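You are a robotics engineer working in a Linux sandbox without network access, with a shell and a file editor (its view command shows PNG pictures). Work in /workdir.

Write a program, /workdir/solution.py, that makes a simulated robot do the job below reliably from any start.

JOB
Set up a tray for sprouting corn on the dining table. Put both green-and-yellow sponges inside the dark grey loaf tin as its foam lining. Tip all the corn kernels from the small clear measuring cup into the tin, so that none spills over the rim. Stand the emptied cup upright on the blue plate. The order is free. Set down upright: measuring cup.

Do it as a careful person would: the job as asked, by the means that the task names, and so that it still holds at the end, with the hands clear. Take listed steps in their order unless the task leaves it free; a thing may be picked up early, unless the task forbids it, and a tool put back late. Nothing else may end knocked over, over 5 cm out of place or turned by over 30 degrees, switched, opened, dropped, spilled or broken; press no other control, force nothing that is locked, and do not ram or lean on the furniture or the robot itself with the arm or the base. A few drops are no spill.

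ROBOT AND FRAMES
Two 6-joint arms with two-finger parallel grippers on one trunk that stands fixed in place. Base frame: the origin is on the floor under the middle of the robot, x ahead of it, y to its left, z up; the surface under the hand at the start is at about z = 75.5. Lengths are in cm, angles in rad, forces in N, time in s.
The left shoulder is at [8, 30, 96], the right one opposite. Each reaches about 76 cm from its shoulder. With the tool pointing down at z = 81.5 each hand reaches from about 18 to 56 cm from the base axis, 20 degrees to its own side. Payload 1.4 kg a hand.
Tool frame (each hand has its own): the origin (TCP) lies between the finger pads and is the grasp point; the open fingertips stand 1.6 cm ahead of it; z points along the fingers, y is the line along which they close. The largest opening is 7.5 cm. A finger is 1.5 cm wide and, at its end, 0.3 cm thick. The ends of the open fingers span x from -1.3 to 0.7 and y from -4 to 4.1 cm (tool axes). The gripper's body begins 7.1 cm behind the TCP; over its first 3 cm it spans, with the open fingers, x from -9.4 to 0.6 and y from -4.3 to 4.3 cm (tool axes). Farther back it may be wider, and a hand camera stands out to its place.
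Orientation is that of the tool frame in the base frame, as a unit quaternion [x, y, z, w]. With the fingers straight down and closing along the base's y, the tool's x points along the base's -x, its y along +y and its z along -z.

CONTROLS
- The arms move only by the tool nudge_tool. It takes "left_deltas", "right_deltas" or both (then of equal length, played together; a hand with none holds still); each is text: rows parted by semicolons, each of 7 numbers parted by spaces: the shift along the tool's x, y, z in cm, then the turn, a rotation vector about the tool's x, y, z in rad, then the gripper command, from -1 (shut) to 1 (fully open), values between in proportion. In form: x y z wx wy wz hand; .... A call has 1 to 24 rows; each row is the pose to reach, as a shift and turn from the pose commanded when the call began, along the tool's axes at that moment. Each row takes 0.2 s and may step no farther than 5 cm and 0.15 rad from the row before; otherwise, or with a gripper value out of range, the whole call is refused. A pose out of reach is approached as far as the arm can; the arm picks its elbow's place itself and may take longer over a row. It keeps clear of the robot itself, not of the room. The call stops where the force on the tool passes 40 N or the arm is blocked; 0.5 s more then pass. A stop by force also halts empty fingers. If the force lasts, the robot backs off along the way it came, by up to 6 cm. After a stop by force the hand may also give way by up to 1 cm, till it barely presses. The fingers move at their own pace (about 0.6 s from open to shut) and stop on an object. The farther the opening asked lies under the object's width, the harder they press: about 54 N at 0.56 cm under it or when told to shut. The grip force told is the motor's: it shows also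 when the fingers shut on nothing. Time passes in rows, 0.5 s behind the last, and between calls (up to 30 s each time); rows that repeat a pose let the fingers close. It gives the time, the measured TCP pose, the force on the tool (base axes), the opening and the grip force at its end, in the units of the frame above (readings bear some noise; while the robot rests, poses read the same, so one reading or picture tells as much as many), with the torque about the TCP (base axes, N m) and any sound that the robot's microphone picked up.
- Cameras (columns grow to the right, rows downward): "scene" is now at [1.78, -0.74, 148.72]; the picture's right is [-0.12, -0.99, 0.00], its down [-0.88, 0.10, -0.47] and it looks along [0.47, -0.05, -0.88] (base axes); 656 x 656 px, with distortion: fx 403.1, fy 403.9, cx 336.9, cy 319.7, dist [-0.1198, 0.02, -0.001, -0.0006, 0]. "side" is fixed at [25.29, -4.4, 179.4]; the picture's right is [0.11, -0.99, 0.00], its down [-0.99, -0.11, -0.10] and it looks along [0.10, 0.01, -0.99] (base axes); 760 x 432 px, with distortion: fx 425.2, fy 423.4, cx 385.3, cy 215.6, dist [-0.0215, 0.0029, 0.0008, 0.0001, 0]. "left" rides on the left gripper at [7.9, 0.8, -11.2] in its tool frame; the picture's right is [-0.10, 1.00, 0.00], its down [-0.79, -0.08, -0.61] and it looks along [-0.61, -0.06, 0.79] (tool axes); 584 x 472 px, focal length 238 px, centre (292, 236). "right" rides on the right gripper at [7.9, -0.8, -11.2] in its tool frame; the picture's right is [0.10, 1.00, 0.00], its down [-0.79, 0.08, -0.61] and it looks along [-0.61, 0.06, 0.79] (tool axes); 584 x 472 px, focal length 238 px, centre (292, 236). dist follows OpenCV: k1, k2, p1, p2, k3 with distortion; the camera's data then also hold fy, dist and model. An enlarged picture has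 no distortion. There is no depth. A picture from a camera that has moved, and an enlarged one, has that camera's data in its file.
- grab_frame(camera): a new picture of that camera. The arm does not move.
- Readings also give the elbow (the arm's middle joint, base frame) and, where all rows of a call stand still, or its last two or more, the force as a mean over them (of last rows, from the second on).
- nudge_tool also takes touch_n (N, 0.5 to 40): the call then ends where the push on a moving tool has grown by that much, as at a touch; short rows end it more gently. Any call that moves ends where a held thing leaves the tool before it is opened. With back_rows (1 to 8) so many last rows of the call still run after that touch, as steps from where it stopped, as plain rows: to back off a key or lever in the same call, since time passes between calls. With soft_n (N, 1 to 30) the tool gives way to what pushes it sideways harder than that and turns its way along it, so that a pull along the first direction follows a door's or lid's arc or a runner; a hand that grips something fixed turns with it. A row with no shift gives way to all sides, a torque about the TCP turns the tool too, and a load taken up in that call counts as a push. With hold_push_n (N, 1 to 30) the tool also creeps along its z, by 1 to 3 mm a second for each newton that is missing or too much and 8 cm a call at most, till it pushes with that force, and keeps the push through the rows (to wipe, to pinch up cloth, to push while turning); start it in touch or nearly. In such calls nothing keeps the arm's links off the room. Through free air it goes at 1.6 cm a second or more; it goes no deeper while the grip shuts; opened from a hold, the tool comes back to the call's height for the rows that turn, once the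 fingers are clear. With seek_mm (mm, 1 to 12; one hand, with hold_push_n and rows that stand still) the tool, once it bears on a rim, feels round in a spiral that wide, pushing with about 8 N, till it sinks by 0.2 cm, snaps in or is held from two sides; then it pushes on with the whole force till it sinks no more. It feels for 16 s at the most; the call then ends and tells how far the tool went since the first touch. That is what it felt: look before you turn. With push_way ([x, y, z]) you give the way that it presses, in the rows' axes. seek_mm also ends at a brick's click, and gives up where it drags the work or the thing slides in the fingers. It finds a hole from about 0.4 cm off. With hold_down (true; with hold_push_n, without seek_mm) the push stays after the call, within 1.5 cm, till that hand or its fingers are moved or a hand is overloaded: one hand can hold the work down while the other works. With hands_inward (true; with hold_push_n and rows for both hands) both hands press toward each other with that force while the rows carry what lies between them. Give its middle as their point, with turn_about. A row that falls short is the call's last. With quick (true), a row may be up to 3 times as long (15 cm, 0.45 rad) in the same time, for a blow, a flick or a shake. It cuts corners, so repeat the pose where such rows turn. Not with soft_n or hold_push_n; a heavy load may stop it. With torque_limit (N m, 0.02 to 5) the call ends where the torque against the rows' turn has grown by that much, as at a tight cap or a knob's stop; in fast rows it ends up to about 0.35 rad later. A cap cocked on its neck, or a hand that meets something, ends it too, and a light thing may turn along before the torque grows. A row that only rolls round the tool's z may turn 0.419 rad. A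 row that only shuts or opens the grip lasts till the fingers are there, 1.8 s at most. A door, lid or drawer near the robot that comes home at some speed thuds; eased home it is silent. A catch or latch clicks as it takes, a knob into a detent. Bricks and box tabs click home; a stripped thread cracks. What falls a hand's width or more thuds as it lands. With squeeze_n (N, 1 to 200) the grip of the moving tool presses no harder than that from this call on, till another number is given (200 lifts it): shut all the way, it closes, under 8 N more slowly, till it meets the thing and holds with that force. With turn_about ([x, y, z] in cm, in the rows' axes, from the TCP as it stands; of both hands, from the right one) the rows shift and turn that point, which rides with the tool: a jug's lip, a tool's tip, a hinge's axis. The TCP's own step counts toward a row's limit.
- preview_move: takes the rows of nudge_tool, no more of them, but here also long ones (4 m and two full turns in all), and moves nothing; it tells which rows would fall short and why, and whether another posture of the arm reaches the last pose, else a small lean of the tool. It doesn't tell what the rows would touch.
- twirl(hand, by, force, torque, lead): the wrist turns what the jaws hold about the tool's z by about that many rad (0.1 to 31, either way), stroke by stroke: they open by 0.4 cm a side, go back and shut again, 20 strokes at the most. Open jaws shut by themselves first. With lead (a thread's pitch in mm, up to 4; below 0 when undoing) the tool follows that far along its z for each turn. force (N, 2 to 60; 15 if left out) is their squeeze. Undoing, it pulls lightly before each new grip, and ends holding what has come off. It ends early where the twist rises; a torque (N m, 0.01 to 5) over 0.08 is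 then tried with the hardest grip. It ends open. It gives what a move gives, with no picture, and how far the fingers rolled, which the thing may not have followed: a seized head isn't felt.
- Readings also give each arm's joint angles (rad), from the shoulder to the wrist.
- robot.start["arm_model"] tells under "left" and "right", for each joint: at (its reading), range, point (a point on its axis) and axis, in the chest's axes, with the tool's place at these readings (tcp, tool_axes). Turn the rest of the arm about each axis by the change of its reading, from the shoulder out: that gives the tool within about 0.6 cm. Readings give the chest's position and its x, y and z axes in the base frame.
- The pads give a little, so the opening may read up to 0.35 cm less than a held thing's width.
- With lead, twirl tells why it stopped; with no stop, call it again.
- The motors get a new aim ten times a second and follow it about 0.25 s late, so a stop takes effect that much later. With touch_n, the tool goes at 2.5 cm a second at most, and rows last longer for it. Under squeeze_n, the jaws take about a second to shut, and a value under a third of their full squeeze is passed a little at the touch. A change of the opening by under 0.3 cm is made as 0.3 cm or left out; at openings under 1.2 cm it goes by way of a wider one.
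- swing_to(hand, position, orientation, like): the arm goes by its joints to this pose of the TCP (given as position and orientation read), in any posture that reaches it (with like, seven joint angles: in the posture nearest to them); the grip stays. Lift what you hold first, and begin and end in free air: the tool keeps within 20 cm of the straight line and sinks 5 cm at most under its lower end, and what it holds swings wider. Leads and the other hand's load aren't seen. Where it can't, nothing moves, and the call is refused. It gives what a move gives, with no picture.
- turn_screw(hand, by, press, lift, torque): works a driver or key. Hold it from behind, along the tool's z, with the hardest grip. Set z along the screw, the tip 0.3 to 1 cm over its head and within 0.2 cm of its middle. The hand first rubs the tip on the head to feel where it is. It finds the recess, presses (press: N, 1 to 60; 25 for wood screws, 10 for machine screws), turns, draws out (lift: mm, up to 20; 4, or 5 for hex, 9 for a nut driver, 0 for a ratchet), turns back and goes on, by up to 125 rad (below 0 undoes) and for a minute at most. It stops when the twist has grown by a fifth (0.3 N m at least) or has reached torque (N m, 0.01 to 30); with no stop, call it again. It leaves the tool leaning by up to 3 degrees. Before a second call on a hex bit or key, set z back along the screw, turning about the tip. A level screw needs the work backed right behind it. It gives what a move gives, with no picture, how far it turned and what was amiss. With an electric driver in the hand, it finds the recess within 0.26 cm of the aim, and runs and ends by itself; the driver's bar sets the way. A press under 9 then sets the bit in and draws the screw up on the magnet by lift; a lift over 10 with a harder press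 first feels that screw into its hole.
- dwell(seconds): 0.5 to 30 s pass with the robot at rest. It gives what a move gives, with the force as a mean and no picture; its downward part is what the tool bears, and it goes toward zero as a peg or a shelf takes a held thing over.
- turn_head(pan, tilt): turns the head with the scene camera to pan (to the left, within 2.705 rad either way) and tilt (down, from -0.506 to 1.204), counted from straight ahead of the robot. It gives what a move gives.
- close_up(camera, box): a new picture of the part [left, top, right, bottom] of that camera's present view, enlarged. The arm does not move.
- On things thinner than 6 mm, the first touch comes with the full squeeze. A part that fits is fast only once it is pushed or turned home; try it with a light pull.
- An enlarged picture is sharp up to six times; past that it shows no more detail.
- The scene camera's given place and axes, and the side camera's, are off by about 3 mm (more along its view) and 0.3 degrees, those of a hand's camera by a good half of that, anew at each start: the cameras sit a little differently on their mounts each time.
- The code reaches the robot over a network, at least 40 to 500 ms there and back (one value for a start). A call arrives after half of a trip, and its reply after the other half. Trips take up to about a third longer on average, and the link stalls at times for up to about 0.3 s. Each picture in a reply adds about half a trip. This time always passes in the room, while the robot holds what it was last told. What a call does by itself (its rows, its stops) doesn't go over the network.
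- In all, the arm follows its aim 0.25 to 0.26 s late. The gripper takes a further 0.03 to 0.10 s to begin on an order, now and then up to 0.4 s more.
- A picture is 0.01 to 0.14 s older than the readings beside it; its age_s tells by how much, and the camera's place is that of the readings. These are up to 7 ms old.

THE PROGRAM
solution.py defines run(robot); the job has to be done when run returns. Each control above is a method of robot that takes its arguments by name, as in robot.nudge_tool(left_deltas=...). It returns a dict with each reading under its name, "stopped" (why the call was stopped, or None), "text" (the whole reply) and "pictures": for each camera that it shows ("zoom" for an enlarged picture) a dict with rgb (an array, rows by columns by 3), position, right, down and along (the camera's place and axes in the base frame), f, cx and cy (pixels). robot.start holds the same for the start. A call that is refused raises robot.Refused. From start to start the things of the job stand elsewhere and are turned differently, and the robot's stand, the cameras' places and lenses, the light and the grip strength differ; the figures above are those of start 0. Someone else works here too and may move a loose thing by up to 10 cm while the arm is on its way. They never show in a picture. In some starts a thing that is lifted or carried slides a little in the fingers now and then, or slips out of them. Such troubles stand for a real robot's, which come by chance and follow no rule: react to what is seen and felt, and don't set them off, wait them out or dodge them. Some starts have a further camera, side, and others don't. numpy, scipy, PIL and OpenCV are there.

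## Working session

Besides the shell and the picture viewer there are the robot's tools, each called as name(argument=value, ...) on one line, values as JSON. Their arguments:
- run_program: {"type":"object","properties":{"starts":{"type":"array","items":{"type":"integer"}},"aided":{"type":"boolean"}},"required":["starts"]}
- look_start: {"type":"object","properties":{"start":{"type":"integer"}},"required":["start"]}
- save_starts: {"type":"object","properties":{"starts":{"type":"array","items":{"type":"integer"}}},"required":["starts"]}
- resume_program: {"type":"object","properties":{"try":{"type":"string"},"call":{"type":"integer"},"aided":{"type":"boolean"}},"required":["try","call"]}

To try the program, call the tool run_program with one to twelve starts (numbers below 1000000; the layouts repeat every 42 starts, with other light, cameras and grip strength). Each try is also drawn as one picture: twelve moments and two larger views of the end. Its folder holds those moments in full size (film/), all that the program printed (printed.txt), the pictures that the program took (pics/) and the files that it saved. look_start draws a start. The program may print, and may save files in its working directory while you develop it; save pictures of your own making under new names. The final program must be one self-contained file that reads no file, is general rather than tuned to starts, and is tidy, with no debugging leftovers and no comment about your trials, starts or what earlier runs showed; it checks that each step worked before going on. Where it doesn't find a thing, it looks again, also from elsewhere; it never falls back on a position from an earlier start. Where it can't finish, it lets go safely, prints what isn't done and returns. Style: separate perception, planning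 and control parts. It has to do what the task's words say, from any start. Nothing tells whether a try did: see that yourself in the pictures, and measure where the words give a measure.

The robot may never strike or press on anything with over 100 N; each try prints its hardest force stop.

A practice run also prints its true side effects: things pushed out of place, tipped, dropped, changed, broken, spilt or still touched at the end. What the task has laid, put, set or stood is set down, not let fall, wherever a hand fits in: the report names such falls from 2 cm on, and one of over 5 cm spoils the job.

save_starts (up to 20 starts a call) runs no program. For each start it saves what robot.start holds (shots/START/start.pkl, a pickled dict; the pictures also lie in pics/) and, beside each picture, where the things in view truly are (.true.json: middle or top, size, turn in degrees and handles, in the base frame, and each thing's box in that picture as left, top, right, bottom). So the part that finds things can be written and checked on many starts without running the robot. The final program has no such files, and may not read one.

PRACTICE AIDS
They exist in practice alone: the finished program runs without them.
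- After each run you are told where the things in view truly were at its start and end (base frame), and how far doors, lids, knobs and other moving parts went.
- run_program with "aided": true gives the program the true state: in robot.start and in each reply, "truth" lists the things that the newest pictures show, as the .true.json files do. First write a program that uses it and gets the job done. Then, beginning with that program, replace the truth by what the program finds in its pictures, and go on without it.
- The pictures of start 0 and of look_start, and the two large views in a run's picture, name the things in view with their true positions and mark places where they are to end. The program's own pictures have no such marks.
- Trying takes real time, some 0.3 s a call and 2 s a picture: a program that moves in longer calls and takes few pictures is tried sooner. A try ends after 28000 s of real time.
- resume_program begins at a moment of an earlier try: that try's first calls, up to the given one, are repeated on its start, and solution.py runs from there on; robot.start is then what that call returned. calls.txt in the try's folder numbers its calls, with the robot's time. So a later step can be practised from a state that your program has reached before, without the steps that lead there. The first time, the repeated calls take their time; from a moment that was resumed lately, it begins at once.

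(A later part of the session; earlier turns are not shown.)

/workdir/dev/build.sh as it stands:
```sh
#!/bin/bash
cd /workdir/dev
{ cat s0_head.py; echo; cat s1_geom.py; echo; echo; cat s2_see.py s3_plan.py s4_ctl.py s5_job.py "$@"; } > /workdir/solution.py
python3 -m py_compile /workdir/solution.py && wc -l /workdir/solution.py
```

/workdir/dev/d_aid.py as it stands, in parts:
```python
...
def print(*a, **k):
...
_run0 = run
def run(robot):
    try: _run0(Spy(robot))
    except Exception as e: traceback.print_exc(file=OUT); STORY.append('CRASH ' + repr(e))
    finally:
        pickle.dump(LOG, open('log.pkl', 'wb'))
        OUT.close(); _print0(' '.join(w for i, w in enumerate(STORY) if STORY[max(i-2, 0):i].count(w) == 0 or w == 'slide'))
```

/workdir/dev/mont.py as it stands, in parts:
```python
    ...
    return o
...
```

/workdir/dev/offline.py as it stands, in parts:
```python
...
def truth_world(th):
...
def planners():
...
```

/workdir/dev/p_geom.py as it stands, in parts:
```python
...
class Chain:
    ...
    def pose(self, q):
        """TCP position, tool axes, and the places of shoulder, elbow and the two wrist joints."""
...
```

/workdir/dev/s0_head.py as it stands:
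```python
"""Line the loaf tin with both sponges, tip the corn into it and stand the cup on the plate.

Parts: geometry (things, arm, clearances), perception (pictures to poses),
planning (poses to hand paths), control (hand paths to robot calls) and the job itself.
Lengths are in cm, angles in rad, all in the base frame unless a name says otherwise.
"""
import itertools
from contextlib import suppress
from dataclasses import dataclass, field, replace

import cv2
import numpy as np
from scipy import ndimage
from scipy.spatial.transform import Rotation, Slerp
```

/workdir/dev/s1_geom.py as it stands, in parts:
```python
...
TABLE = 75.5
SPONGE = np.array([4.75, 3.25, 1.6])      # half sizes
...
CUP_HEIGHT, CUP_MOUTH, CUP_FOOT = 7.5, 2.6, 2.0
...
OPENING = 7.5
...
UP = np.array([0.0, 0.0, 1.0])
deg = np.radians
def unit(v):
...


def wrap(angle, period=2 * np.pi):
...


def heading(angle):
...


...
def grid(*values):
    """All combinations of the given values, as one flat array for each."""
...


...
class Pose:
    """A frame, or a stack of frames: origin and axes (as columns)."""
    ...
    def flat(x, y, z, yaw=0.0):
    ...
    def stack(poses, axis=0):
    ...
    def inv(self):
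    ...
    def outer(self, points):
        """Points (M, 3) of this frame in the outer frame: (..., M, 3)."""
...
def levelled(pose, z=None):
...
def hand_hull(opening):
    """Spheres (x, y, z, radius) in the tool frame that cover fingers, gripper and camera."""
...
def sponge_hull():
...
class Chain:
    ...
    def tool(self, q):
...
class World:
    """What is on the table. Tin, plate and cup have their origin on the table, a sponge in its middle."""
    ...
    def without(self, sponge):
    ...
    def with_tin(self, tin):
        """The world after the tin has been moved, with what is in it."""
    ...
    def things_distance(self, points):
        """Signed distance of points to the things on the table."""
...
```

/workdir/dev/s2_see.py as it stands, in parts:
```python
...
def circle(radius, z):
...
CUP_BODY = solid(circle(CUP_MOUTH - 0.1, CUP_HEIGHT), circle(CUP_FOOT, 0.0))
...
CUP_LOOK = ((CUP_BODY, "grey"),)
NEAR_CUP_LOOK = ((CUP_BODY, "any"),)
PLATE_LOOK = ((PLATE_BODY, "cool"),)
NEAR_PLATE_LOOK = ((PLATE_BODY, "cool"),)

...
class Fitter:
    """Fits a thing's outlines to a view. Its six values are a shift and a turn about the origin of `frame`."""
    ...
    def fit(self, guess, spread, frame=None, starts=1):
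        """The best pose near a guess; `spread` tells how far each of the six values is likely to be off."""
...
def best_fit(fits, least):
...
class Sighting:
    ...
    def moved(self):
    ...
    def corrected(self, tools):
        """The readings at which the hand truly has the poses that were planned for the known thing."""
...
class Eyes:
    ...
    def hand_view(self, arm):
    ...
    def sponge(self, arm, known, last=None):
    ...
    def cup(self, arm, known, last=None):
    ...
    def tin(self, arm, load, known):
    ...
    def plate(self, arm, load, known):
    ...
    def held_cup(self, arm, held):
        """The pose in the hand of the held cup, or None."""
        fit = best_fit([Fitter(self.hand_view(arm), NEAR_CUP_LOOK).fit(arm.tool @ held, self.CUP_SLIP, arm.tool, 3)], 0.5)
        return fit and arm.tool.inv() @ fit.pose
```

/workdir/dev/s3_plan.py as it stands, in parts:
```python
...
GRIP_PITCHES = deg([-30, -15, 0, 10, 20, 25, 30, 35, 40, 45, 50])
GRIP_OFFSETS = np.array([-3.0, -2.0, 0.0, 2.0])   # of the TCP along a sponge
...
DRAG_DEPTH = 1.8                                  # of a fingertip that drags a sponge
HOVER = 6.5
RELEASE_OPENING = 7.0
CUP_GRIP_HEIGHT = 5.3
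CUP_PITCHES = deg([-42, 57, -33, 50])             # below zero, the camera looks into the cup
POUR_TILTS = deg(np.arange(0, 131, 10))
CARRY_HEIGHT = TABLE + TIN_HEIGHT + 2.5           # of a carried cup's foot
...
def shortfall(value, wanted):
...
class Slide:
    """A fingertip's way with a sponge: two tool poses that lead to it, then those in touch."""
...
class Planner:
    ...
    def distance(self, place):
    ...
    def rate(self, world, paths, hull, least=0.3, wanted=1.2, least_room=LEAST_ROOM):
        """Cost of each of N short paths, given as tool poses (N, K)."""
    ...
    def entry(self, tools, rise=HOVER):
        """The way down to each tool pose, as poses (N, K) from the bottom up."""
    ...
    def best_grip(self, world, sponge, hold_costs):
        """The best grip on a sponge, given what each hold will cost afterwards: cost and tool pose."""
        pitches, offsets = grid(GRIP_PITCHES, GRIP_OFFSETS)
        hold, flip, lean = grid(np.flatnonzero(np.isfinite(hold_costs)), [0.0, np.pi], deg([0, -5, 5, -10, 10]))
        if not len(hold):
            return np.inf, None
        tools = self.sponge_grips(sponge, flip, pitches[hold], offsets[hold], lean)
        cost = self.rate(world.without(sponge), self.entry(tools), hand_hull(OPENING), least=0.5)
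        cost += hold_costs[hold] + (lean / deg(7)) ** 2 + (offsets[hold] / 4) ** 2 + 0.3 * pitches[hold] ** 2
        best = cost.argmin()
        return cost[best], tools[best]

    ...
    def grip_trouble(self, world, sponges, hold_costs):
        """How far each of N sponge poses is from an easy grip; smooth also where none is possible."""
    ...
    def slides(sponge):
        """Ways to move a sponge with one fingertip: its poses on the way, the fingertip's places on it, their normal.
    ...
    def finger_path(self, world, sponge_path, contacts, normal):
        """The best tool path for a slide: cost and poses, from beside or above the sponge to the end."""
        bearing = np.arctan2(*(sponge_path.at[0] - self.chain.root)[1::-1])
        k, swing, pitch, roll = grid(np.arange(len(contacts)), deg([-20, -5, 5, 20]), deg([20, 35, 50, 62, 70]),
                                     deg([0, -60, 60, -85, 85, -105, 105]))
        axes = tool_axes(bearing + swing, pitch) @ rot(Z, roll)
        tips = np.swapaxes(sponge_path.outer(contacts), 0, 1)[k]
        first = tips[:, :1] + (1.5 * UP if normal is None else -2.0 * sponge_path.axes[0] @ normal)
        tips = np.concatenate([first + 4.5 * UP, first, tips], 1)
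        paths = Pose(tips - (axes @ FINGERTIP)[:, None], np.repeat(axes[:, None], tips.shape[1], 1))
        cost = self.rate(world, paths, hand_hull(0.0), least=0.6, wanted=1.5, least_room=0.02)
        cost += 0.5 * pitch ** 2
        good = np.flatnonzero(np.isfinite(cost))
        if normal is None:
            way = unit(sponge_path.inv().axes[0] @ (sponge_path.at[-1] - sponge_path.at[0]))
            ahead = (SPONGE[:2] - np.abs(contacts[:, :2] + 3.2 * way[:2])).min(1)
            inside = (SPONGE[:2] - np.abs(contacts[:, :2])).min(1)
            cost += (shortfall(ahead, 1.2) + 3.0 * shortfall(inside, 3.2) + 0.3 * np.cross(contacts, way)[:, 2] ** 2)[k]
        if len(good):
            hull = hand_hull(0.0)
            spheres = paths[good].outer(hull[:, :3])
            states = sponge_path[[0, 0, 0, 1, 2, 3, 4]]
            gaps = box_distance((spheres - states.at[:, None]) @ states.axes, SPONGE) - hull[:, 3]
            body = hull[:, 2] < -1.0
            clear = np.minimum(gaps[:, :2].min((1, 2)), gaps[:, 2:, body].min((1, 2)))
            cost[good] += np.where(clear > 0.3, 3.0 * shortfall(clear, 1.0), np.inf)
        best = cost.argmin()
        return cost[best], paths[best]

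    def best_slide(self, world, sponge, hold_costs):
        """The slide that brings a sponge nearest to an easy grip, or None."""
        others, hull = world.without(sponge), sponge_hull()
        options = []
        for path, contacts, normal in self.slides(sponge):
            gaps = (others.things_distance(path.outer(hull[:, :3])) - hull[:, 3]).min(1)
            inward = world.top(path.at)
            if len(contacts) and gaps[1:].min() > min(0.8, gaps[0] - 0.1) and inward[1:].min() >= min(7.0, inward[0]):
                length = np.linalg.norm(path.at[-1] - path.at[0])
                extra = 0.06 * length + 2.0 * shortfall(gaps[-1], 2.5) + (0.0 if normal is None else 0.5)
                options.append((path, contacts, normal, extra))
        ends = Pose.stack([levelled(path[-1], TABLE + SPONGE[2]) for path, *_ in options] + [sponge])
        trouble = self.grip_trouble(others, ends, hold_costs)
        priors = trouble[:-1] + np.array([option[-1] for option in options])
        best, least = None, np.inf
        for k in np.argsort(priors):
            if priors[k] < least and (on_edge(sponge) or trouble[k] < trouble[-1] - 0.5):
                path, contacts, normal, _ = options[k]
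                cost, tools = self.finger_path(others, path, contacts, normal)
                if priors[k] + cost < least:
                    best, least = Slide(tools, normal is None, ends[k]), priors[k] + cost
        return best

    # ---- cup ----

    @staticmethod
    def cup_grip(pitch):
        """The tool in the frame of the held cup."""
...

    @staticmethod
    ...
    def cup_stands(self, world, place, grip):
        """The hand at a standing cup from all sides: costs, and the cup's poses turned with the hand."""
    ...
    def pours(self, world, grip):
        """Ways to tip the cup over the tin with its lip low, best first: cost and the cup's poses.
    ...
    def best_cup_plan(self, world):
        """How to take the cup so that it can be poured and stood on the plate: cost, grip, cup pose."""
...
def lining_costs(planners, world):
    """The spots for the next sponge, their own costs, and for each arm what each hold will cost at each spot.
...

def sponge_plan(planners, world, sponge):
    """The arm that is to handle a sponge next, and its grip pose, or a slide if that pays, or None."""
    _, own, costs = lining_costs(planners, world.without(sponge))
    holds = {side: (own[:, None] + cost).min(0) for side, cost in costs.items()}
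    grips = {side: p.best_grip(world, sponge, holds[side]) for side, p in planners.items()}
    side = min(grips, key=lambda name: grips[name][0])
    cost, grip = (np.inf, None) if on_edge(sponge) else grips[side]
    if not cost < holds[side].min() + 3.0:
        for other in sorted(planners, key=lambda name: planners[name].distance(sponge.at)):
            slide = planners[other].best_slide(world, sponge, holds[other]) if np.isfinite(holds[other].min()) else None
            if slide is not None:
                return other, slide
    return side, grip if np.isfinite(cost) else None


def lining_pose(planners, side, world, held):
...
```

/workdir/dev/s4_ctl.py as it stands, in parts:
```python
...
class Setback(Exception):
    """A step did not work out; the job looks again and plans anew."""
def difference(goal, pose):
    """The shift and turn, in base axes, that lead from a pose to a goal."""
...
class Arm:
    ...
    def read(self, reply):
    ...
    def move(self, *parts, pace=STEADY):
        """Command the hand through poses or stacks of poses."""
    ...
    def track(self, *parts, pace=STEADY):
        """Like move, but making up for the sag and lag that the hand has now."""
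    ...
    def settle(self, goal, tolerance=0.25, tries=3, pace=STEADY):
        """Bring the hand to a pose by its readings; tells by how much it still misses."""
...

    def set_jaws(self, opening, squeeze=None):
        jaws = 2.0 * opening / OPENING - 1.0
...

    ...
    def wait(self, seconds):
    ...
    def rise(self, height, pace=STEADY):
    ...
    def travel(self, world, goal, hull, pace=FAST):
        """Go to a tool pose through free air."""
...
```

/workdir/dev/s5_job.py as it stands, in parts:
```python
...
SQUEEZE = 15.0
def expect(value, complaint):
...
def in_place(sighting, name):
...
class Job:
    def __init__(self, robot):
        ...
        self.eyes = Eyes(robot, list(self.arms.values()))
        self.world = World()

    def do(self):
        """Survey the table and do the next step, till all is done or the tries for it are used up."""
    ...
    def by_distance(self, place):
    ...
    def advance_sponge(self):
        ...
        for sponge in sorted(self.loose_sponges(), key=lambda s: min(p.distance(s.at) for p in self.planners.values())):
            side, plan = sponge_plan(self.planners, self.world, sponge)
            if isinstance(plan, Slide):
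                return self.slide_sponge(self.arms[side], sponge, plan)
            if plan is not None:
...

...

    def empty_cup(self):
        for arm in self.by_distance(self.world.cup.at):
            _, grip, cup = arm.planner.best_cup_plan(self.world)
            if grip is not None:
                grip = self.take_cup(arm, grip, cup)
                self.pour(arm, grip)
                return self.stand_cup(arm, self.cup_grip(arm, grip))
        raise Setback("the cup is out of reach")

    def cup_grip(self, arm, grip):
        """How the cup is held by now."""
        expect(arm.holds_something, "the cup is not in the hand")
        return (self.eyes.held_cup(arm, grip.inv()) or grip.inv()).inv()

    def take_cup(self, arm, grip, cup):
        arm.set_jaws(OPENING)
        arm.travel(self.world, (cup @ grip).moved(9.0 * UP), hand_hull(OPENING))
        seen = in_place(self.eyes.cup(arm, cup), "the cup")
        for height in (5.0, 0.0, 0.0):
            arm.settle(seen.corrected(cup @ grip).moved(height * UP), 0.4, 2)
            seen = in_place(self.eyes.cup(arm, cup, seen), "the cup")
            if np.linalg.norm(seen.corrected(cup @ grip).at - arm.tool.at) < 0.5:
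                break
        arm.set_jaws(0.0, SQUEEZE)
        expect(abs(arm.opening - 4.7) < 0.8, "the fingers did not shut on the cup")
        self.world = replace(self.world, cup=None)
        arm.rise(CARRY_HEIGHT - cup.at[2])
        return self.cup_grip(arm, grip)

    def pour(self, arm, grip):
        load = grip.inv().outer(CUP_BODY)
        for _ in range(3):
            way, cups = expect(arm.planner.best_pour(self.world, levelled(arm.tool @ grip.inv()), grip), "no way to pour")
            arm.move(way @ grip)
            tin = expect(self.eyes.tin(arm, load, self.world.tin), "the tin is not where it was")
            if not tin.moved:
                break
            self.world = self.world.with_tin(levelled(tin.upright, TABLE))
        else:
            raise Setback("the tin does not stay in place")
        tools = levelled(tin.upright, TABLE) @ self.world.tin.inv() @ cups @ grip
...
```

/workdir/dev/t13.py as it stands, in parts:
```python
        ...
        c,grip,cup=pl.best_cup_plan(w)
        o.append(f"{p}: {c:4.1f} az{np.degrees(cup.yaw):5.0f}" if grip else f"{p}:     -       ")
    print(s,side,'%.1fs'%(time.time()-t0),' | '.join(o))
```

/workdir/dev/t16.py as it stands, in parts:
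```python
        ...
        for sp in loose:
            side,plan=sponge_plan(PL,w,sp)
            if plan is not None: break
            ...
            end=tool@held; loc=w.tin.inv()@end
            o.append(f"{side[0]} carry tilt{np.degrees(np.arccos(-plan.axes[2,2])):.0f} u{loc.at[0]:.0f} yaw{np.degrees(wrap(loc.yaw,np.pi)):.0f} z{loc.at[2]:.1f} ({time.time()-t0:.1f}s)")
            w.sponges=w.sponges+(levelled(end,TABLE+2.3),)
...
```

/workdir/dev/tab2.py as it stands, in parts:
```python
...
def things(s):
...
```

View /tmp/a.png

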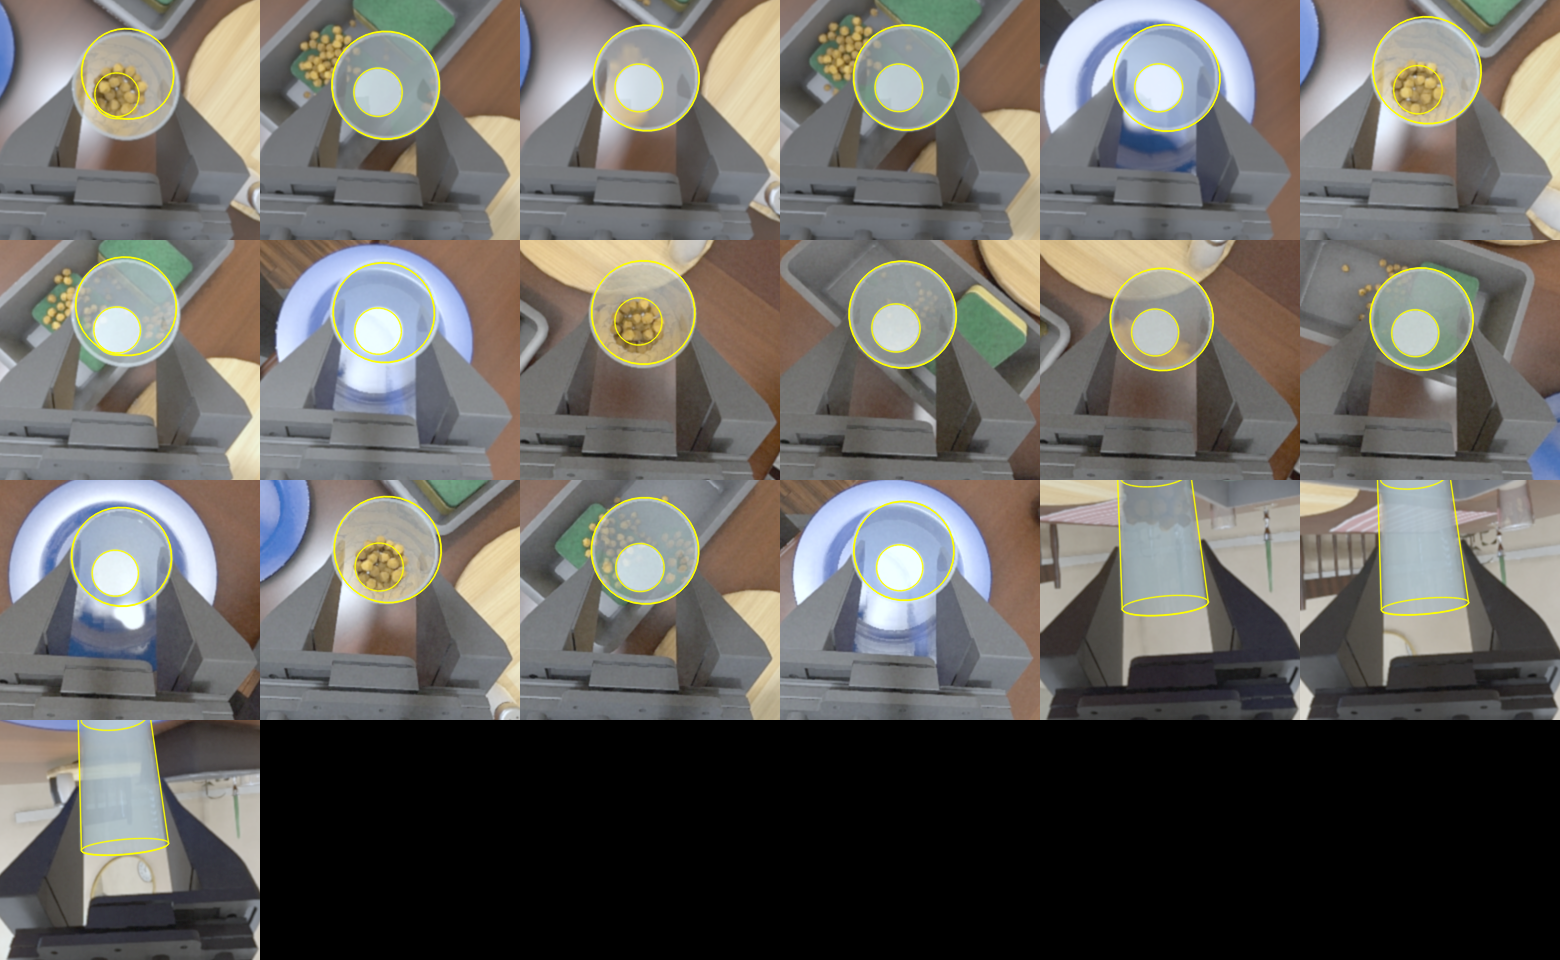

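```bash
cd /workdir/dev; cat > t25.py <<'EOF'
from offline import *
PL=planners()
s=int(sys.argv[1]); side=sys.argv[2]; u=float(sys.argv[3]); p=PL[side]
w=truth_world(things(s)); far=max(w.sponges,key=lambda x:p.distance(x.at))
w=replace(w,sponges=(w.tin@Pose.flat(u,0,2.5,np.pi/2),) if u else ())
spots,own,costs=lining_costs(PL,w)
print('far',far.at,np.degrees(far.yaw),'in tin',[x.at for x in w.sponges])
pit,off=grid(GRIP_PITCHES,GRIP_OFFSETS)
for k,sp in enumerate(spots): print(sp.at[:2],round(np.degrees(wrap(sp.yaw,np.pi))),own[k].round(1),costs[side][k].reshape(len(GRIP_PITCHES),-1).min(1).round(1))
holds=(own[:,None]+costs[side]).min(0)
ys=np.arange(*map(float,sys.argv[4].split(',')))
for yaw in (0,-25,-50,90,50,25):
    print('yaw',yaw,'   x=58..74')
    for y in ys:
        row=[]
        for x in range(58,76,2):
            sp=Pose.flat(x,y,77.1,deg(yaw))
            g=(w.things_distance(sp.outer(sponge_hull()[:,:3]))-0.6).min()
            c=p.best_grip(replace(w,sponges=w.sponges+(sp,)),sp,holds)[0] if g>0.3 else -1
            row.append('  # ' if c<0 else '  . ' if c>50 else f'{c:4.1f}')
        print(f'{y:5.0f}',' '.join(row))
EOF
python3 t25.py 24 right -4 -35,-50,-3
```

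```text
far [ 79.1 -32.9  77.1] 127.76307797403199 in tin [array([ 61., -24.,  78.])]
[ 52.4 -24. ] 0 0.4 [inf 9.3 1.9 1.9 1.5 1.5 1.6 1.8 2.  2.3 2.4]
[ 52. -24.] 0 0.1 [inf 6.  1.9 1.9 1.5 1.5 1.6 1.8 2.  2.3 2.4]
[ 51.6 -24. ] 0 0.5 [inf 5.8 1.9 1.9 1.5 1.5 1.6 1.8 2.  2.3 2.4]
[ 52.9 -24. ] -90 0.8 [8.7 2.2 1.2 0.9 0.9 0.9 0.9 1.1 1.1 1.4 1.6]
[ 52.5 -24. ] -90 0.8 [8.7 1.6 0.3 0.3 0.3 0.3 0.3 0.5 0.8 0.8 1. ]
[ 52. -24.] -90 0.8 [8.7 1.6 0.  0.  0.  0.  0.1 0.3 0.4 0.6 1. ]
[ 51.6 -24. ] -90 0.8 [8.7 1.9 0.5 0.3 0.3 0.4 0.8 0.8 0.8 0.9 1.5]
[ 51.2 -24. ] -90 0.8 [9.1 2.8 1.2 1.  0.9 0.9 0.9 1.  1.1 1.5 1.6]
yaw 0    x=58..74
  -35   #    #    #    #    .    .    .    .    . 
  -38   #    #    #    #    #   1.4  2.0  2.8   . 
  -41   #    #    #    #    #   1.4  2.0  3.5   . 
  -44   #    #    #    #    #    #   2.4  4.5   . 
  -47   #    #    #    #    #   2.0  3.0   .    . 
yaw -25    x=58..74
  -35   #    #    #    .    .    .    .    .    . 
  -38   #    #    #    #    #   3.4  4.8   .    . 
  -41   #    #    #    #    #    #   2.0  2.4  2.8
  -44   #    #    #    #    #    #   2.5  4.6   . 
  -47   #    #    #    #    #    #   2.8   .    . 
yaw -50    x=58..74
  -35   #    #    #    #    #    #    .    .    . 
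  -38   #    #    #    #    .   5.0   .    .    . 
  -41   #    #    #    #    #    .    .    .    . 
  -44   #    #    #    #    #    #   3.4   .    . 
  -47   #    #    #    #    #    #   4.2  4.2   . 
yaw 90    x=58..74
  -35   #    #    #    #    .    .    .    .    . 
  -38   #    #    #    #    #    .    .    .    . 
  -41   #    #    #    #    #    .    .    .    . 
  -44   #    #    #    #    #    .    .    .    . 
  -47   #    #    #    #    #    .    .    .    . 
yaw 50    x=58..74
  -35   #    #    #    #    #    #    .    .    . 
  -38   #    #    #    #    #   5.5   .    .    . 
  -41   #    #    #    #    #    #    .    .    . 
  -44   #    #    #    #    #    #    .    .    . 
  -47   #    #    #    #    #    #    .    .    . 
yaw 25    x=58..74
  -35   #    #    #    #   5.0  5.2   .    .    . 
  -38   #    #    #    #    #   2.0  2.9  5.3   . 
  -41   #    #    #    #    #   2.4  3.5   .    . 
  -44   #    #    #    #    #    #   5.0   .    . 
  -47   #    #    #    #    #    #    .    .    . 
```

```bash
cd /workdir/dev; cat > t26.py <<'EOF'
from offline import *
import offline
PL=planners()
for s in (18,26,3,5,2):
    w=truth_world(things(s)); w.sponges=tuple(w.tin@Pose.flat(u,0,2.5,np.pi/2) for u in(-4.4,4.4))
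    side='left' if w.cup.at[1]>0 else 'right'; pl=PL[side]
    print(s,'cup',w.cup.at,'plate',w.plate.at,'tin',w.tin.at)
    for p in (-52,-47,-42,-37,-33,-28,48,53,57,62,67):
        grip=pl.cup_grip(deg(p)); o=[]
        for top in (130,120):
            offline.POUR_TILTS=deg(np.arange(0,top+1,10))
            P=pl.pours(w,grip); o.append((len(P),round(float(P[0][0]),1) if P else None))
        t=pl.cup_stands(w,w.cup.at,grip)[0]; l=pl.cup_stands(w,w.plate.at+0.6*UP,grip)[0]
        print('  ',p,'takes',np.isfinite(t).sum(),t.min().round(1),'leaves',np.isfinite(l).sum(),l.min().round(1),'pours',o)
EOF
python3 t26.py
```

```text
18 cup [ 50.8 -23.   75.5] plate [ 29.1 -13.6  75.5] tin [66.7 -3.3 75.5]
   -52 takes 5 2.2 leaves 0 inf pours [(7, 3.3), (6, 3.7)]
   -47 takes 6 0.4 leaves 12 1.8 pours [(6, 4.3), (7, 3.8)]
   -42 takes 8 0.0 leaves 14 0.4 pours [(0, None), (7, 4.2)]
   -37 takes 9 0.1 leaves 17 0.0 pours [(0, None), (6, 5.3)]
   -33 takes 9 0.1 leaves 19 0.0 pours [(0, None), (5, 5.8)]
   -28 takes 9 0.1 leaves 23 0.0 pours [(0, None), (1, 6.5)]
   48 takes 23 0.0 leaves 13 0.0 pours [(0, None), (0, None)]
   53 takes 23 0.0 leaves 11 0.0 pours [(0, None), (0, None)]
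   57 takes 19 0.0 leaves 9 0.0 pours [(0, None), (7, 5.2)]
   62 takes 16 0.6 leaves 7 0.0 pours [(2, 6.1), (13, 3.7)]
   67 takes 0 inf leaves 6 2.0 pours [(6, 4.3), (21, 3.2)]
26 cup [ 46.6 -20.7  75.5] plate [26.6 -9.5 75.5] tin [63.   2.1 75.5]
   -52 takes 7 2.2 leaves 0 inf pours [(12, 4.3), (16, 3.1)]
   -47 takes 8 0.4 leaves 9 1.8 pours [(6, 4.7), (11, 3.6)]
   -42 takes 10 0.0 leaves 10 0.4 pours [(1, 7.8), (8, 4.1)]
   -37 takes 10 0.2 leaves 12 0.0 pours [(0, None), (8, 4.9)]
   -33 takes 10 0.0 leaves 14 0.0 pours [(0, None), (5, 5.0)]
   -28 takes 11 0.0 leaves 18 0.0 pours [(0, None), (3, 5.5)]
   48 takes 25 0.0 leaves 10 0.0 pours [(0, None), (0, None)]
   53 takes 24 0.0 leaves 10 0.0 pours [(0, None), (4, 5.3)]
   57 takes 18 0.0 leaves 9 0.0 pours [(0, None), (5, 4.5)]
   62 takes 16 0.6 leaves 8 0.0 pours [(4, 6.6), (19, 3.6)]
   67 takes 0 inf leaves 6 1.9 pours [(8, 5.2), (26, 3.3)]
3 cup [ 52.1 -26.   75.5] plate [ 33.9 -18.4  75.5] tin [ 62.9 -10.   75.5]
   -52 takes 5 2.2 leaves 0 inf pours [(42, 2.8), (57, 2.4)]
   -47 takes 5 0.4 leaves 17 1.8 pours [(20, 3.7), (48, 2.6)]
   -42 takes 5 0.0 leaves 20 0.4 pours [(12, 5.0), (49, 2.6)]
   -37 takes 5 0.0 leaves 22 0.0 pours [(0, None), (38, 3.7)]
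   -33 takes 5 0.0 leaves 24 0.0 pours [(0, None), (30, 3.7)]
   -28 takes 6 0.0 leaves 24 0.0 pours [(0, None), (5, 4.0)]
   48 takes 18 0.0 leaves 24 0.0 pours [(0, None), (2, 5.7)]
   53 takes 18 0.0 leaves 23 0.0 pours [(0, None), (22, 3.7)]
   57 takes 15 0.0 leaves 21 0.0 pours [(0, None), (40, 3.3)]
   62 takes 10 0.6 leaves 18 0.0 pours [(15, 4.8), (69, 2.8)]
   67 takes 0 inf leaves 13 1.9 pours [(45, 3.7), (90, 2.5)]
5 cup [ 40.4 -27.7  75.5] plate [ 31.  -12.   75.5] tin [ 57.  -24.   75.5]
   -52 takes 0 inf leaves 0 inf pours [(87, 2.6), (155, 1.7)]
   -47 takes 0 inf leaves 10 1.8 pours [(63, 3.3), (150, 1.8)]
   -42 takes 0 inf leaves 14 0.4 pours [(23, 4.4), (116, 2.3)]
   -37 takes 1 2.9 leaves 17 0.0 pours [(0, None), (104, 2.4)]
   -33 takes 2 2.9 leaves 20 0.0 pours [(0, None), (89, 3.3)]
   -28 takes 2 3.0 leaves 24 0.0 pours [(0, None), (9, 4.2)]
   48 takes 9 0.0 leaves 15 0.0 pours [(0, None), (32, 3.8)]
   53 takes 10 0.0 leaves 14 0.0 pours [(0, None), (96, 3.2)]
   57 takes 9 0.0 leaves 13 0.0 pours [(12, 6.0), (125, 3.1)]
   62 takes 8 0.7 leaves 11 0.0 pours [(90, 4.6), (166, 2.8)]
   67 takes 0 inf leaves 8 1.9 pours [(154, 3.5), (167, 2.5)]
2 cup [53.4 19.3 75.5] plate [36.3 10.2 75.5] tin [49.  37.  75.5]
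   -52 takes 0 inf leaves 0 inf pours [(168, 1.7), (140, 0.8)]
   -47 takes 0 inf leaves 14 1.8 pours [(81, 2.6), (135, 1.3)]
   -42 takes 0 inf leaves 16 0.4 pours [(22, 3.9), (133, 1.7)]
   -37 takes 4 0.6 leaves 17 0.0 pours [(0, None), (128, 2.1)]
   -33 takes 4 0.0 leaves 17 0.0 pours [(0, None), (158, 1.6)]
   -28 takes 4 0.0 leaves 19 0.0 pours [(0, None), (0, None)]
   48 takes 9 0.2 leaves 22 0.0 pours [(0, None), (57, 2.3)]
   53 takes 6 0.4 leaves 22 0.0 pours [(0, None), (133, 0.9)]
   57 takes 5 0.9 leaves 22 0.0 pours [(22, 3.6), (143, 0.9)]
   62 takes 1 2.4 leaves 21 0.0 pours [(164, 2.2), (172, 0.7)]
   67 takes 0 inf leaves 18 1.8 pours [(176, 1.2), (176, 0.5)]
```

```bash
cd /workdir/dev; python3 - <<'EOF'
s=open('s3_plan.py').read()
a=s.index("    def best_slide(self"); b=s.index("    # ---- cup ----")
s=s[:a]+'''    def slide_options(self, world, sponge, hold_costs):
        """The slides that keep a sponge clear of things and of the table's edge: effort, trouble left, way, end pose."""
        hull, ways, efforts = sponge_hull(), [], []
        for path, contacts, normal in self.slides(sponge):
            gaps = (world.things_distance(path.outer(hull[:, :3])) - hull[:, 3]).min(1)
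            inward = world.top(path.at)
            if len(contacts) and gaps[1:].min() > min(0.8, gaps[0] - 0.1) and inward[1:].min() >= min(7.0, inward[0]):
                ways.append((path, contacts, normal))
                efforts.append(0.5 + 0.03 * np.linalg.norm(path.at[-1] - path.at[0]) + shortfall(gaps[-1], 2.5))
        ends = [levelled(path[-1], TABLE + SPONGE[2]) for path, _, _ in ways]
        return zip(efforts, self.grip_trouble(world, Pose.stack(ends), hold_costs), ways, ends) if ways else ()

    def best_slide(self, world, sponge, hold_costs, limit):
        """Best-first search for slides that lead to an easy grip; the world is without the sponge.

        Tells the first slide toward the cheapest grip found, if that costs less than `limit`, else None.
        """
        def alike(a, b):
            return np.linalg.norm(a.at - b.at) < 2.5 and abs(wrap(a.yaw - b.yaw, np.pi)) < deg(15)

        def branch(pose, spent, first):
            visited.append(pose)
            for effort, trouble, way, end in self.slide_options(world, pose, hold_costs):
                heapq.heappush(queue, (spent + effort + trouble, next(order), spent + effort, way, end, first))

        queue, visited, order, best = [], [], itertools.count(), None
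        branch(sponge, 0.0, None)
        while queue and len(visited) < 14 and limit > hold_costs.min() + EASY_GRIP:
            estimate, _, spent, way, end, first = heapq.heappop(queue)
            if any(alike(end, pose) for pose in visited):
                continue
            if way is not None:
                cost, tools = self.finger_path(world, *way)
                if np.isfinite(cost):
                    first = first or Slide(tools, way[2] is None, end)
                    heapq.heappush(queue, (estimate + 0.5 * cost, next(order), spent + 0.5 * cost, None, end, first))
                continue
            cost = self.best_grip(world, end, hold_costs)[0]
            if cost < limit:
                best, limit = first, cost
            branch(end, spent, first)
        return best

'''+s[b:]
s=s.replace("""    if not cost < holds[side].min() + 3.0:
        for other in sorted(planners, key=lambda name: planners[name].distance(sponge.at)):
            slide = planners[other].best_slide(world, sponge, holds[other]) if np.isfinite(holds[other].min()) else None
            if slide is not None:
                return other, slide
""","""    for other in sorted(planners, key=lambda name: planners[name].distance(sponge.at)):
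        limit = cost - slide_toll
        if limit > holds[other].min() + EASY_GRIP:
            slide = planners[other].best_slide(rest, sponge, holds[other], limit)
            if slide is not None:
                return other, slide
""")
s=s.replace('''def sponge_plan(planners, world, sponge):
    """The arm that is to handle a sponge next, and its grip pose, or a slide if that pays, or None."""
    _, own, costs = lining_costs(planners, world.without(sponge))
''','''def sponge_plan(planners, world, sponge, slide_toll):
    """The arm that is to handle a sponge next, and its grip pose, or a slide if that gains more than the toll, or None."""
    rest = world.without(sponge)
    _, own, costs = lining_costs(planners, rest)
''')
s=s.replace("grips = {side: p.best_grip(world, sponge, holds[side])","grips = {side: p.best_grip(rest, sponge, holds[side])")
s=s.replace("cost = self.rate(world.without(sponge), self.entry(tools), hand_hull(OPENING), least=0.5)","cost = self.rate(world, self.entry(tools), hand_hull(OPENING), least=0.5)")
s=s.replace('"""The best grip on a sponge, given what each hold will cost afterwards: cost and tool pose."""','"""The best grip on a sponge in a world without it, given what each hold will cost afterwards: cost, tool pose."""')
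s=s.replace("HOVER = 6.5\n","DRAG_SKID, DRAG_LAG = 0.7, 0.9                    # how far that fingertip skids outward, and lags behind\nEASY_GRIP = 2.0                                   # a cost that no slide is worth lowering\nHOVER = 6.5\n")
s=s.replace("CUP_PITCHES = deg([-42, 57, -33, 50]) ","CUP_PITCHES = deg([-42, 57, -47, 62, -37]) ").replace("deg([-42, 57, -47, 62, -37])             #","deg([-42, 57, -47, 62, -37])        #")
s=s.replace("POUR_TILTS = deg(np.arange(0, 131, 10))","POUR_TILTS = deg([0, 10, 20, 30, 40, 50, 60, 70, 80, 90, 100, 110, 119, 127])")
s=s.replace("""        first = tips[:, :1] + (1.5 * UP if normal is None else -2.0 * sponge_path.axes[0] @ normal)
""","""        if normal is None:
            tips = tips - DRAG_SKID * heading(bearing + swing)[:, None]
            tips[:, -1] += DRAG_LAG * unit(tips[:, -1] - tips[:, 0])
        first = tips[:, :1] + (1.5 * UP if normal is None else -2.0 * sponge_path.axes[0] @ normal)
""")
s=s.replace("cost += (shortfall(ahead, 1.2) + 3.0","cost += (2.5 * shortfall(ahead, 1.2) + 3.0")
open('s3_plan.py','w').write(s)
s=open('s0_head.py').read()
s=s.replace("import itertools","import heapq\nimport itertools")
open('s0_head.py','w').write(s)
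s=open('t16.py').read()
s=s.replace("sponge_plan(PL,w,sp)","sponge_plan(PL,w,sp,1.0+0.4*sum('carry' not in x for x in o))")
s=s.replace("""o.append(f"{side[0]} carry tilt""","""hc=(lambda r:(r[1][:,None]+r[2][side]).min(0))(lining_costs(PL,w)); o.append(f"{side[0]} carry {PL[side].best_grip(w,sp,hc)[0]:.1f}/{hc.min():.1f} tilt""")
open('t16.py','w').write(s)
EOF
(python3 t16.py $(seq 0 2 41) > /tmp/e.txt &) ; python3 t16.py $(seq 1 2 41) > /tmp/o.txt; sleep 20; cat /tmp/e.txt /tmp/o.txt | sort -n | grep "drag\|push\|STUCK" | sed 's/  */ /g; s/carry/C/g; s/tilt/t/g'
```

```text
0 r C 1.9/1.8 t35 u4 yaw90 z2.5 (1.8s) | l drag [-7. 2.] 0 (4.2s) | l drag [-2. 10.] 0 (2.8s) | l C 3.1/0.9 t50 u-5 yaw-90 z2.8 (1.3s)
1 r C 1.9/1.8 t30 u4 yaw-90 z2.5 (1.8s) | l drag [-9. 3.] 0 (2.7s) | l C 1.3/0.9 t45 u-5 yaw90 z2.5 (1.5s)
3 r C 8.3/7.5 t45 u4 yaw90 z2.5 (1.4s) | l drag [-9. 4.] 0 (1.3s) | l C 7.1/6.0 t50 u-4 yaw-90 z3.8 (1.0s)
5 r push [ 1. -3.] 35 (1.6s) | r C 3.1/3.0 t35 u4 yaw-90 z2.5 (3.5s) | r drag [-6. -8.] 0 (13.5s) | r drag [-4. -2.] 0 (4.8s) | r C 2.6/1.9 t35 u-5 yaw0 z3.4 (1.4s)
6 l C 1.8/1.8 t30 u4 yaw90 z2.5 (1.7s) | l drag [-7. 7.] 0 (2.1s) | l push [1. 3.] -35 (1.1s) | l C 1.1/0.8 t45 u-5 yaw90 z2.5 (1.8s)
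10 l C 1.9/1.8 t40 u4 yaw-90 z2.5 (1.8s) | l push [-1. -3.] 35 (2.3s) | l drag [-8. 6.] 0 (1.9s) | l C 1.2/0.9 t45 u-5 yaw90 z2.5 (1.6s)
12 l C 1.9/1.8 t40 u4 yaw-90 z2.5 (2.3s) | l push [ 0. -5.] 65 (2.4s) | l drag [-9. 5.] 0 (2.3s) | l C 1.1/0.9 t45 u-5 yaw90 z2.5 (1.6s)
17 r C 2.5/2.2 t40 u-4 yaw-90 z2.5 (1.7s) | l push [-2. -4.] 50 (2.1s) | l drag [-8. 5.] 0 (1.8s) | l C 1.6/1.4 t45 u5 yaw-90 z2.5 (1.5s)
18 l C 8.5/8.3 t50 u-4 yaw89 z4.2 (0.7s) | l drag [-9. 4.] 0 (1.8s) | l push [2. 4.] -50 (1.0s) | l C 3.6/2.0 t50 u5 yaw-90 z3.8 (1.2s)
20 l C 3.5/1.8 t20 u-4 yaw90 z3.1 (4.3s) | l drag [-3. -2.] 0 (13.2s) | l C 0.9/0.8 t25 u5 yaw-90 z2.5 (6.5s)
21 r C 1.9/1.8 t35 u4 yaw90 z2.5 (2.2s) | l drag [-7. 7.] 0 (2.3s) | l C 2.3/0.9 t45 u-4 yaw90 z3.1 (1.8s)
23 l C 1.9/1.8 t40 u4 yaw-90 z2.5 (2.2s) | l drag [-10. 2.] 0 (4.7s) | l C 1.1/0.9 t45 u-5 yaw-90 z2.5 (1.8s)
24 r C 4.2/3.0 t25 u-4 yaw-90 z2.8 (3.7s) | r drag [-9. -4.] 0 (5.7s) | r drag [-1. -7.] 0 (5.3s) | r C 4.4/0.8 t51 u6 yaw-90 z3.1 (7.1s)
25 r push [ 1. -3.] 35 (1.8s) | r C 3.1/3.0 t40 u4 yaw-90 z2.5 (3.6s) | r push [0. 3.] -35 (2.6s) | r drag [-9. -4.] 0 (2.7s) | r C 3.3/1.9 t40 u-5 yaw0 z3.3 (1.4s)
26 l C 2.7/2.5 t40 u4 yaw90 z2.5 (1.1s) | l drag [-9. 4.] 0 (3.4s) | l C 2.1/1.7 t50 u-4 yaw-90 z3.2 (1.1s)
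27 l C 1.9/1.8 t40 u-4 yaw-90 z2.5 (3.0s) | l drag [-10. 1.] 0 (4.0s) | l C 1.1/0.9 t45 u5 yaw-90 z2.5 (1.8s)
28 l C 1.9/1.8 t40 u4 yaw90 z2.5 (2.5s) | l drag [-5. 9.] 0 (3.4s) | l C 1.2/0.9 t45 u-5 yaw-90 z2.5 (2.0s)
31 l C 2.6/1.8 t0 u-4 yaw90 z3.1 (5.3s) | l push [ 2. -2.] 35 (3.4s) | l C 1.0/0.8 t40 u5 yaw90 z2.5 (7.0s)
33 l C 1.9/1.8 t35 u4 yaw90 z2.5 (2.8s) | l drag [-6. 8.] 0 (11.5s) | l drag [-7. 1.] 0 (11.5s) | l C 1.1/0.9 t40 u-5 yaw-90 z2.5 (1.6s)
34 r C 3.1/3.0 t40 u4 yaw-90 z2.5 (2.7s) | r push [1. 4.] -50 (2.1s) | r drag [-9. -4.] 0 (1.5s) | r C 2.8/1.9 t40 u-5 yaw0 z3.4 (1.5s)
36 r C 3.0/3.0 t20 u4 yaw-90 z2.5 (3.4s) | r drag [ 0. -4.] 0 (2.3s) | r C 2.8/1.9 t40 u-5 yaw0 z3.4 (1.5s)
38 l C 1.9/1.8 t40 u4 yaw90 z2.5 (2.3s) | l drag [-7. 7.] 0 (3.0s) | l C 1.1/0.9 t45 u-5 yaw90 z2.5 (2.2s)
40 r C 2.8/2.7 t40 u4 yaw90 z2.5 (2.5s) | l drag [-8. 6.] 0 (2.3s) | l drag [-6. 4.] 0 (1.7s) | l C 2.8/1.8 t50 u-4 yaw-90 z3.1 (1.4s)
```

```bash
cd /workdir/dev; python3 - <<'EOF'
s=open('s2_see.py').read()
if 'HELD_CUP_LOOK' not in s:
    s=s.replace('''NEAR_CUP_LOOK = ((CUP_BODY, "any"),)
''','''NEAR_CUP_LOOK = ((CUP_BODY, "any"),)
HELD_CUP_LOOK = NEAR_CUP_LOOK + ((circle(CUP_MOUTH - 0.1, CUP_HEIGHT), "any"), (circle(CUP_FOOT - 0.15, 0.3), "any"))
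''')
    s=s.replace("""        fit = best_fit([Fitter(self.hand_view(arm), NEAR_CUP_LOOK).fit(arm.tool @ held, self.CUP_SLIP, arm.tool, 3)], 0.5)""",
"""        fit = best_fit([Fitter(self.hand_view(arm), HELD_CUP_LOOK).fit(arm.tool @ held, self.CUP_SLIP, arm.tool, 8)], 0.4)""")
    open('s2_see.py','w').write(s)

s=open('s4_ctl.py').read()
if 'def lower_to_rest' not in s:
    s=s.replace('''    def set_jaws(self''','''    def lower_to_rest(self, depth):
        """Lower the hand till its load is borne and it stays behind, then ease off; tells whether that came to pass."""
        lag = difference(self.tool, self.aim)[2]
        for _ in range(int(np.ceil(depth / 0.8))):
            self.move(self.aim.moved(-0.8 * UP), pace=self.SLOW)
            pressed = difference(self.tool, self.aim)[2] - lag
            if pressed > 0.9:
                self.move(self.aim.moved(pressed * UP), pace=self.SLOW)
                return True
        return False

    def set_jaws(self''')
    open('s4_ctl.py','w').write(s)

s=open('s5_job.py').read()
s=s.replace("        self.world = World()\n","        self.world = World()\n        self.slides = 0       # since a sponge was last carried\n")
s=s.replace("side, plan = sponge_plan(self.planners, self.world, sponge)","side, plan = sponge_plan(self.planners, self.world, sponge, 1.0 + 0.5 * self.slides)")
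s=s.replace("""            if isinstance(plan, Slide):
                return""","""            self.slides = self.slides + 1 if isinstance(plan, Slide) else 0
            if isinstance(plan, Slide):
                return""") if 'self.slides + 1' not in s else s
a=s.index("    def empty_cup"); b=s.index("def run(robot)")
s=s[:a]+'''    def empty_cup(self):
        for arm in self.by_distance(self.world.cup.at):
            _, grip, cup = arm.planner.best_cup_plan(self.world)
            if grip is not None:
                self.take_cup(arm, grip, cup)
                self.pour(arm, grip)
                return self.stand_cup(arm, grip)
        raise Setback("the cup is out of reach")

    def grip_now(self, arm, grip):
        """The grip on the cup: as it was taken, unless the cup is seen to have slid."""
        expect(arm.holds_something, "the cup is not in the hand")
        held = self.eyes.held_cup(arm, grip.inv())
        slip = np.zeros(6) if held is None else difference(held.inv(), grip)
        return held.inv() if np.linalg.norm(slip[:3]) > 1.3 or np.linalg.norm(slip[3:]) > deg(9) else grip

    def carry_plan(self, arm, plan, grip, complaint):
        """Plan the held cup's next way by its present grip, else by the one it was taken with: that grip and the plan."""
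        for grip in (self.grip_now(arm, grip), grip):
            found = plan(self.world, levelled(arm.tool @ grip.inv()), grip)
            if found is not None:
                return grip, *found
        raise Setback(complaint)

    def take_cup(self, arm, grip, cup):
        arm.set_jaws(OPENING)
        arm.travel(self.world, (cup @ grip).moved(9.0 * UP), hand_hull(OPENING))
        seen = in_place(self.eyes.cup(arm, cup), "the cup")
        for height in (5.0, 0.0, 0.0):
            arm.settle(seen.corrected(cup @ grip).moved(height * UP), 0.4, 2)
            seen = in_place(self.eyes.cup(arm, cup, seen), "the cup")
            if np.linalg.norm(seen.corrected(cup @ grip).at - arm.tool.at) < 0.5:
                break
        arm.set_jaws(0.0, SQUEEZE)
        expect(abs(arm.opening - 4.7) < 0.8, "the fingers did not shut on the cup")
        self.world = replace(self.world, cup=None)
        arm.rise(CARRY_HEIGHT - cup.at[2])

    def pour(self, arm, taken):
        for _ in range(3):
            grip, way, cups = self.carry_plan(arm, arm.planner.best_pour, taken, "no way to pour")
            arm.move(way @ grip)
            tin = expect(self.eyes.tin(arm, grip.inv().outer(CUP_BODY), self.world.tin), "the tin is not where it was")
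            if not tin.moved:
                break
            self.world = self.world.with_tin(levelled(tin.upright, TABLE))
        else:
            raise Setback("the tin does not stay in place")
        tools = levelled(tin.upright, TABLE) @ self.world.tin.inv() @ cups @ grip
        flowing = np.flatnonzero(POUR_TILTS > deg(75))
        arm.track(tools[:flowing[0]])
        for pair in flowing.reshape(-1, 2):
            arm.track(tools[pair], pace=arm.POURING)
        arm.wait(0.5)
        arm.track(tools[[-2, -1, -2, -1, -1]], pace=arm.FAST)
        arm.wait(1.0)
        arm.track(tools[::-1])

    def stand_cup(self, arm, taken):
        for _ in range(3):
            grip, way, cup = self.carry_plan(arm, arm.planner.to_plate, taken, "no way to the plate")
            load = grip.inv().outer(CUP_BODY)
            arm.move(way @ grip)
            plate = expect(self.eyes.plate(arm, load, self.world.plate), "the plate is not where it was")
            if not plate.moved:
                break
            self.world = replace(self.world, plate=levelled(plate.upright, TABLE))
        else:
            raise Setback("the plate does not stay in place")
        arm.settle(plate.corrected(cup @ grip).moved(4.0 * UP), 0.5, 2)
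        plate = in_place(self.eyes.plate(arm, load, self.world.plate) or plate, "the plate")
        arm.settle(plate.corrected(cup @ self.grip_now(arm, taken)).moved(1.3 * UP), 0.5, 1, arm.SLOW)
        expect(arm.lower_to_rest(4.5), "the cup did not come to rest on the plate")
        arm.set_jaws(OPENING)
        arm.rise(9.0)


'''+s[b:]
open('s5_job.py','w').write(s)
EOF
grep -n "self.slides" s5_job.py; ./build.sh d_aid.py; cat > t13.py <<'EOF'
from offline import *
PL=planners()
for s in range(42):
    w=truth_world(things(s)); t0=time.time()
    w.sponges=tuple(w.tin@Pose.flat(u,0,2.5,np.pi/2) for u in(-4.4,4.4))
    side=min(PL,key=lambda k:PL[k].distance(w.cup.at)); pl=PL[side]
    c,grip,cup=pl.best_cup_plan(w)
    print(s,side[0],f"{c:.1f}", '' if grip is None else f"p{np.degrees(np.arctan2(grip.axes[0,2],-grip.axes[2,2])):.0f}",end=' | ')
EOF
python3 t13.py
```

```text
27:        self.slides = 0       # since a sponge was last carried
100:            side, plan = sponge_plan(self.planners, self.world, sponge, 1.0 + 0.5 * self.slides)
101:            self.slides = self.slides + 1 if isinstance(plan, Slide) else 0
1754 /workdir/solution.py
0 r 3.5 p-42 | 1 r 3.5 p-42 | 2 l 4.0 p57 | 3 r 4.8 p62 | 4 l 2.9 p62 | 5 r 5.0 p57 | 6 r 5.3 p62 | 7 l 2.6 p57 | 8 r 4.3 p-42 | 9 l 4.0 p57 | 10 r 3.5 p-42 | 11 l 3.0 p62 | 12 r 3.5 p-42 | 13 l 3.4 p57 | 14 l 2.9 p62 | 15 r 4.7 p62 | 16 l 3.4 p57 | 17 r 3.7 p-42 | 18 r 6.3 p62 | 19 l 2.8 p62 | 20 l 2.7 p57 | 21 r 4.3 p-42 | 22 l 2.9 p62 | 23 r 3.5 p-42 | 24 r 4.1 p-42 | 25 r 4.1 p-42 | 26 r 6.3 p62 | 27 r 4.4 p-42 | 28 r 3.5 p-42 | 29 l 4.0 p57 | 30 l 4.0 p57 | 31 l 2.4 p57 | 32 l 2.7 p62 | 33 r 3.5 p-42 | 34 r 4.5 p-42 | 35 l 2.5 p62 | 36 r 4.4 p-42 | 37 l 2.9 p57 | 38 r 3.5 p-42 | 39 l 4.3 p57 | 40 r 3.9 p-42 | 41 l 3.5 p57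 | 
```

```bash
cd /workdir/dev; sed -i 's/        lag = difference(self.tool, self.aim)\[2\]/        lag = max(difference(self.tool, self.aim)[2], 0.3)/' s4_ctl.py; ./build.sh d_aid.py
```

```text
1754 /workdir/solution.py
```

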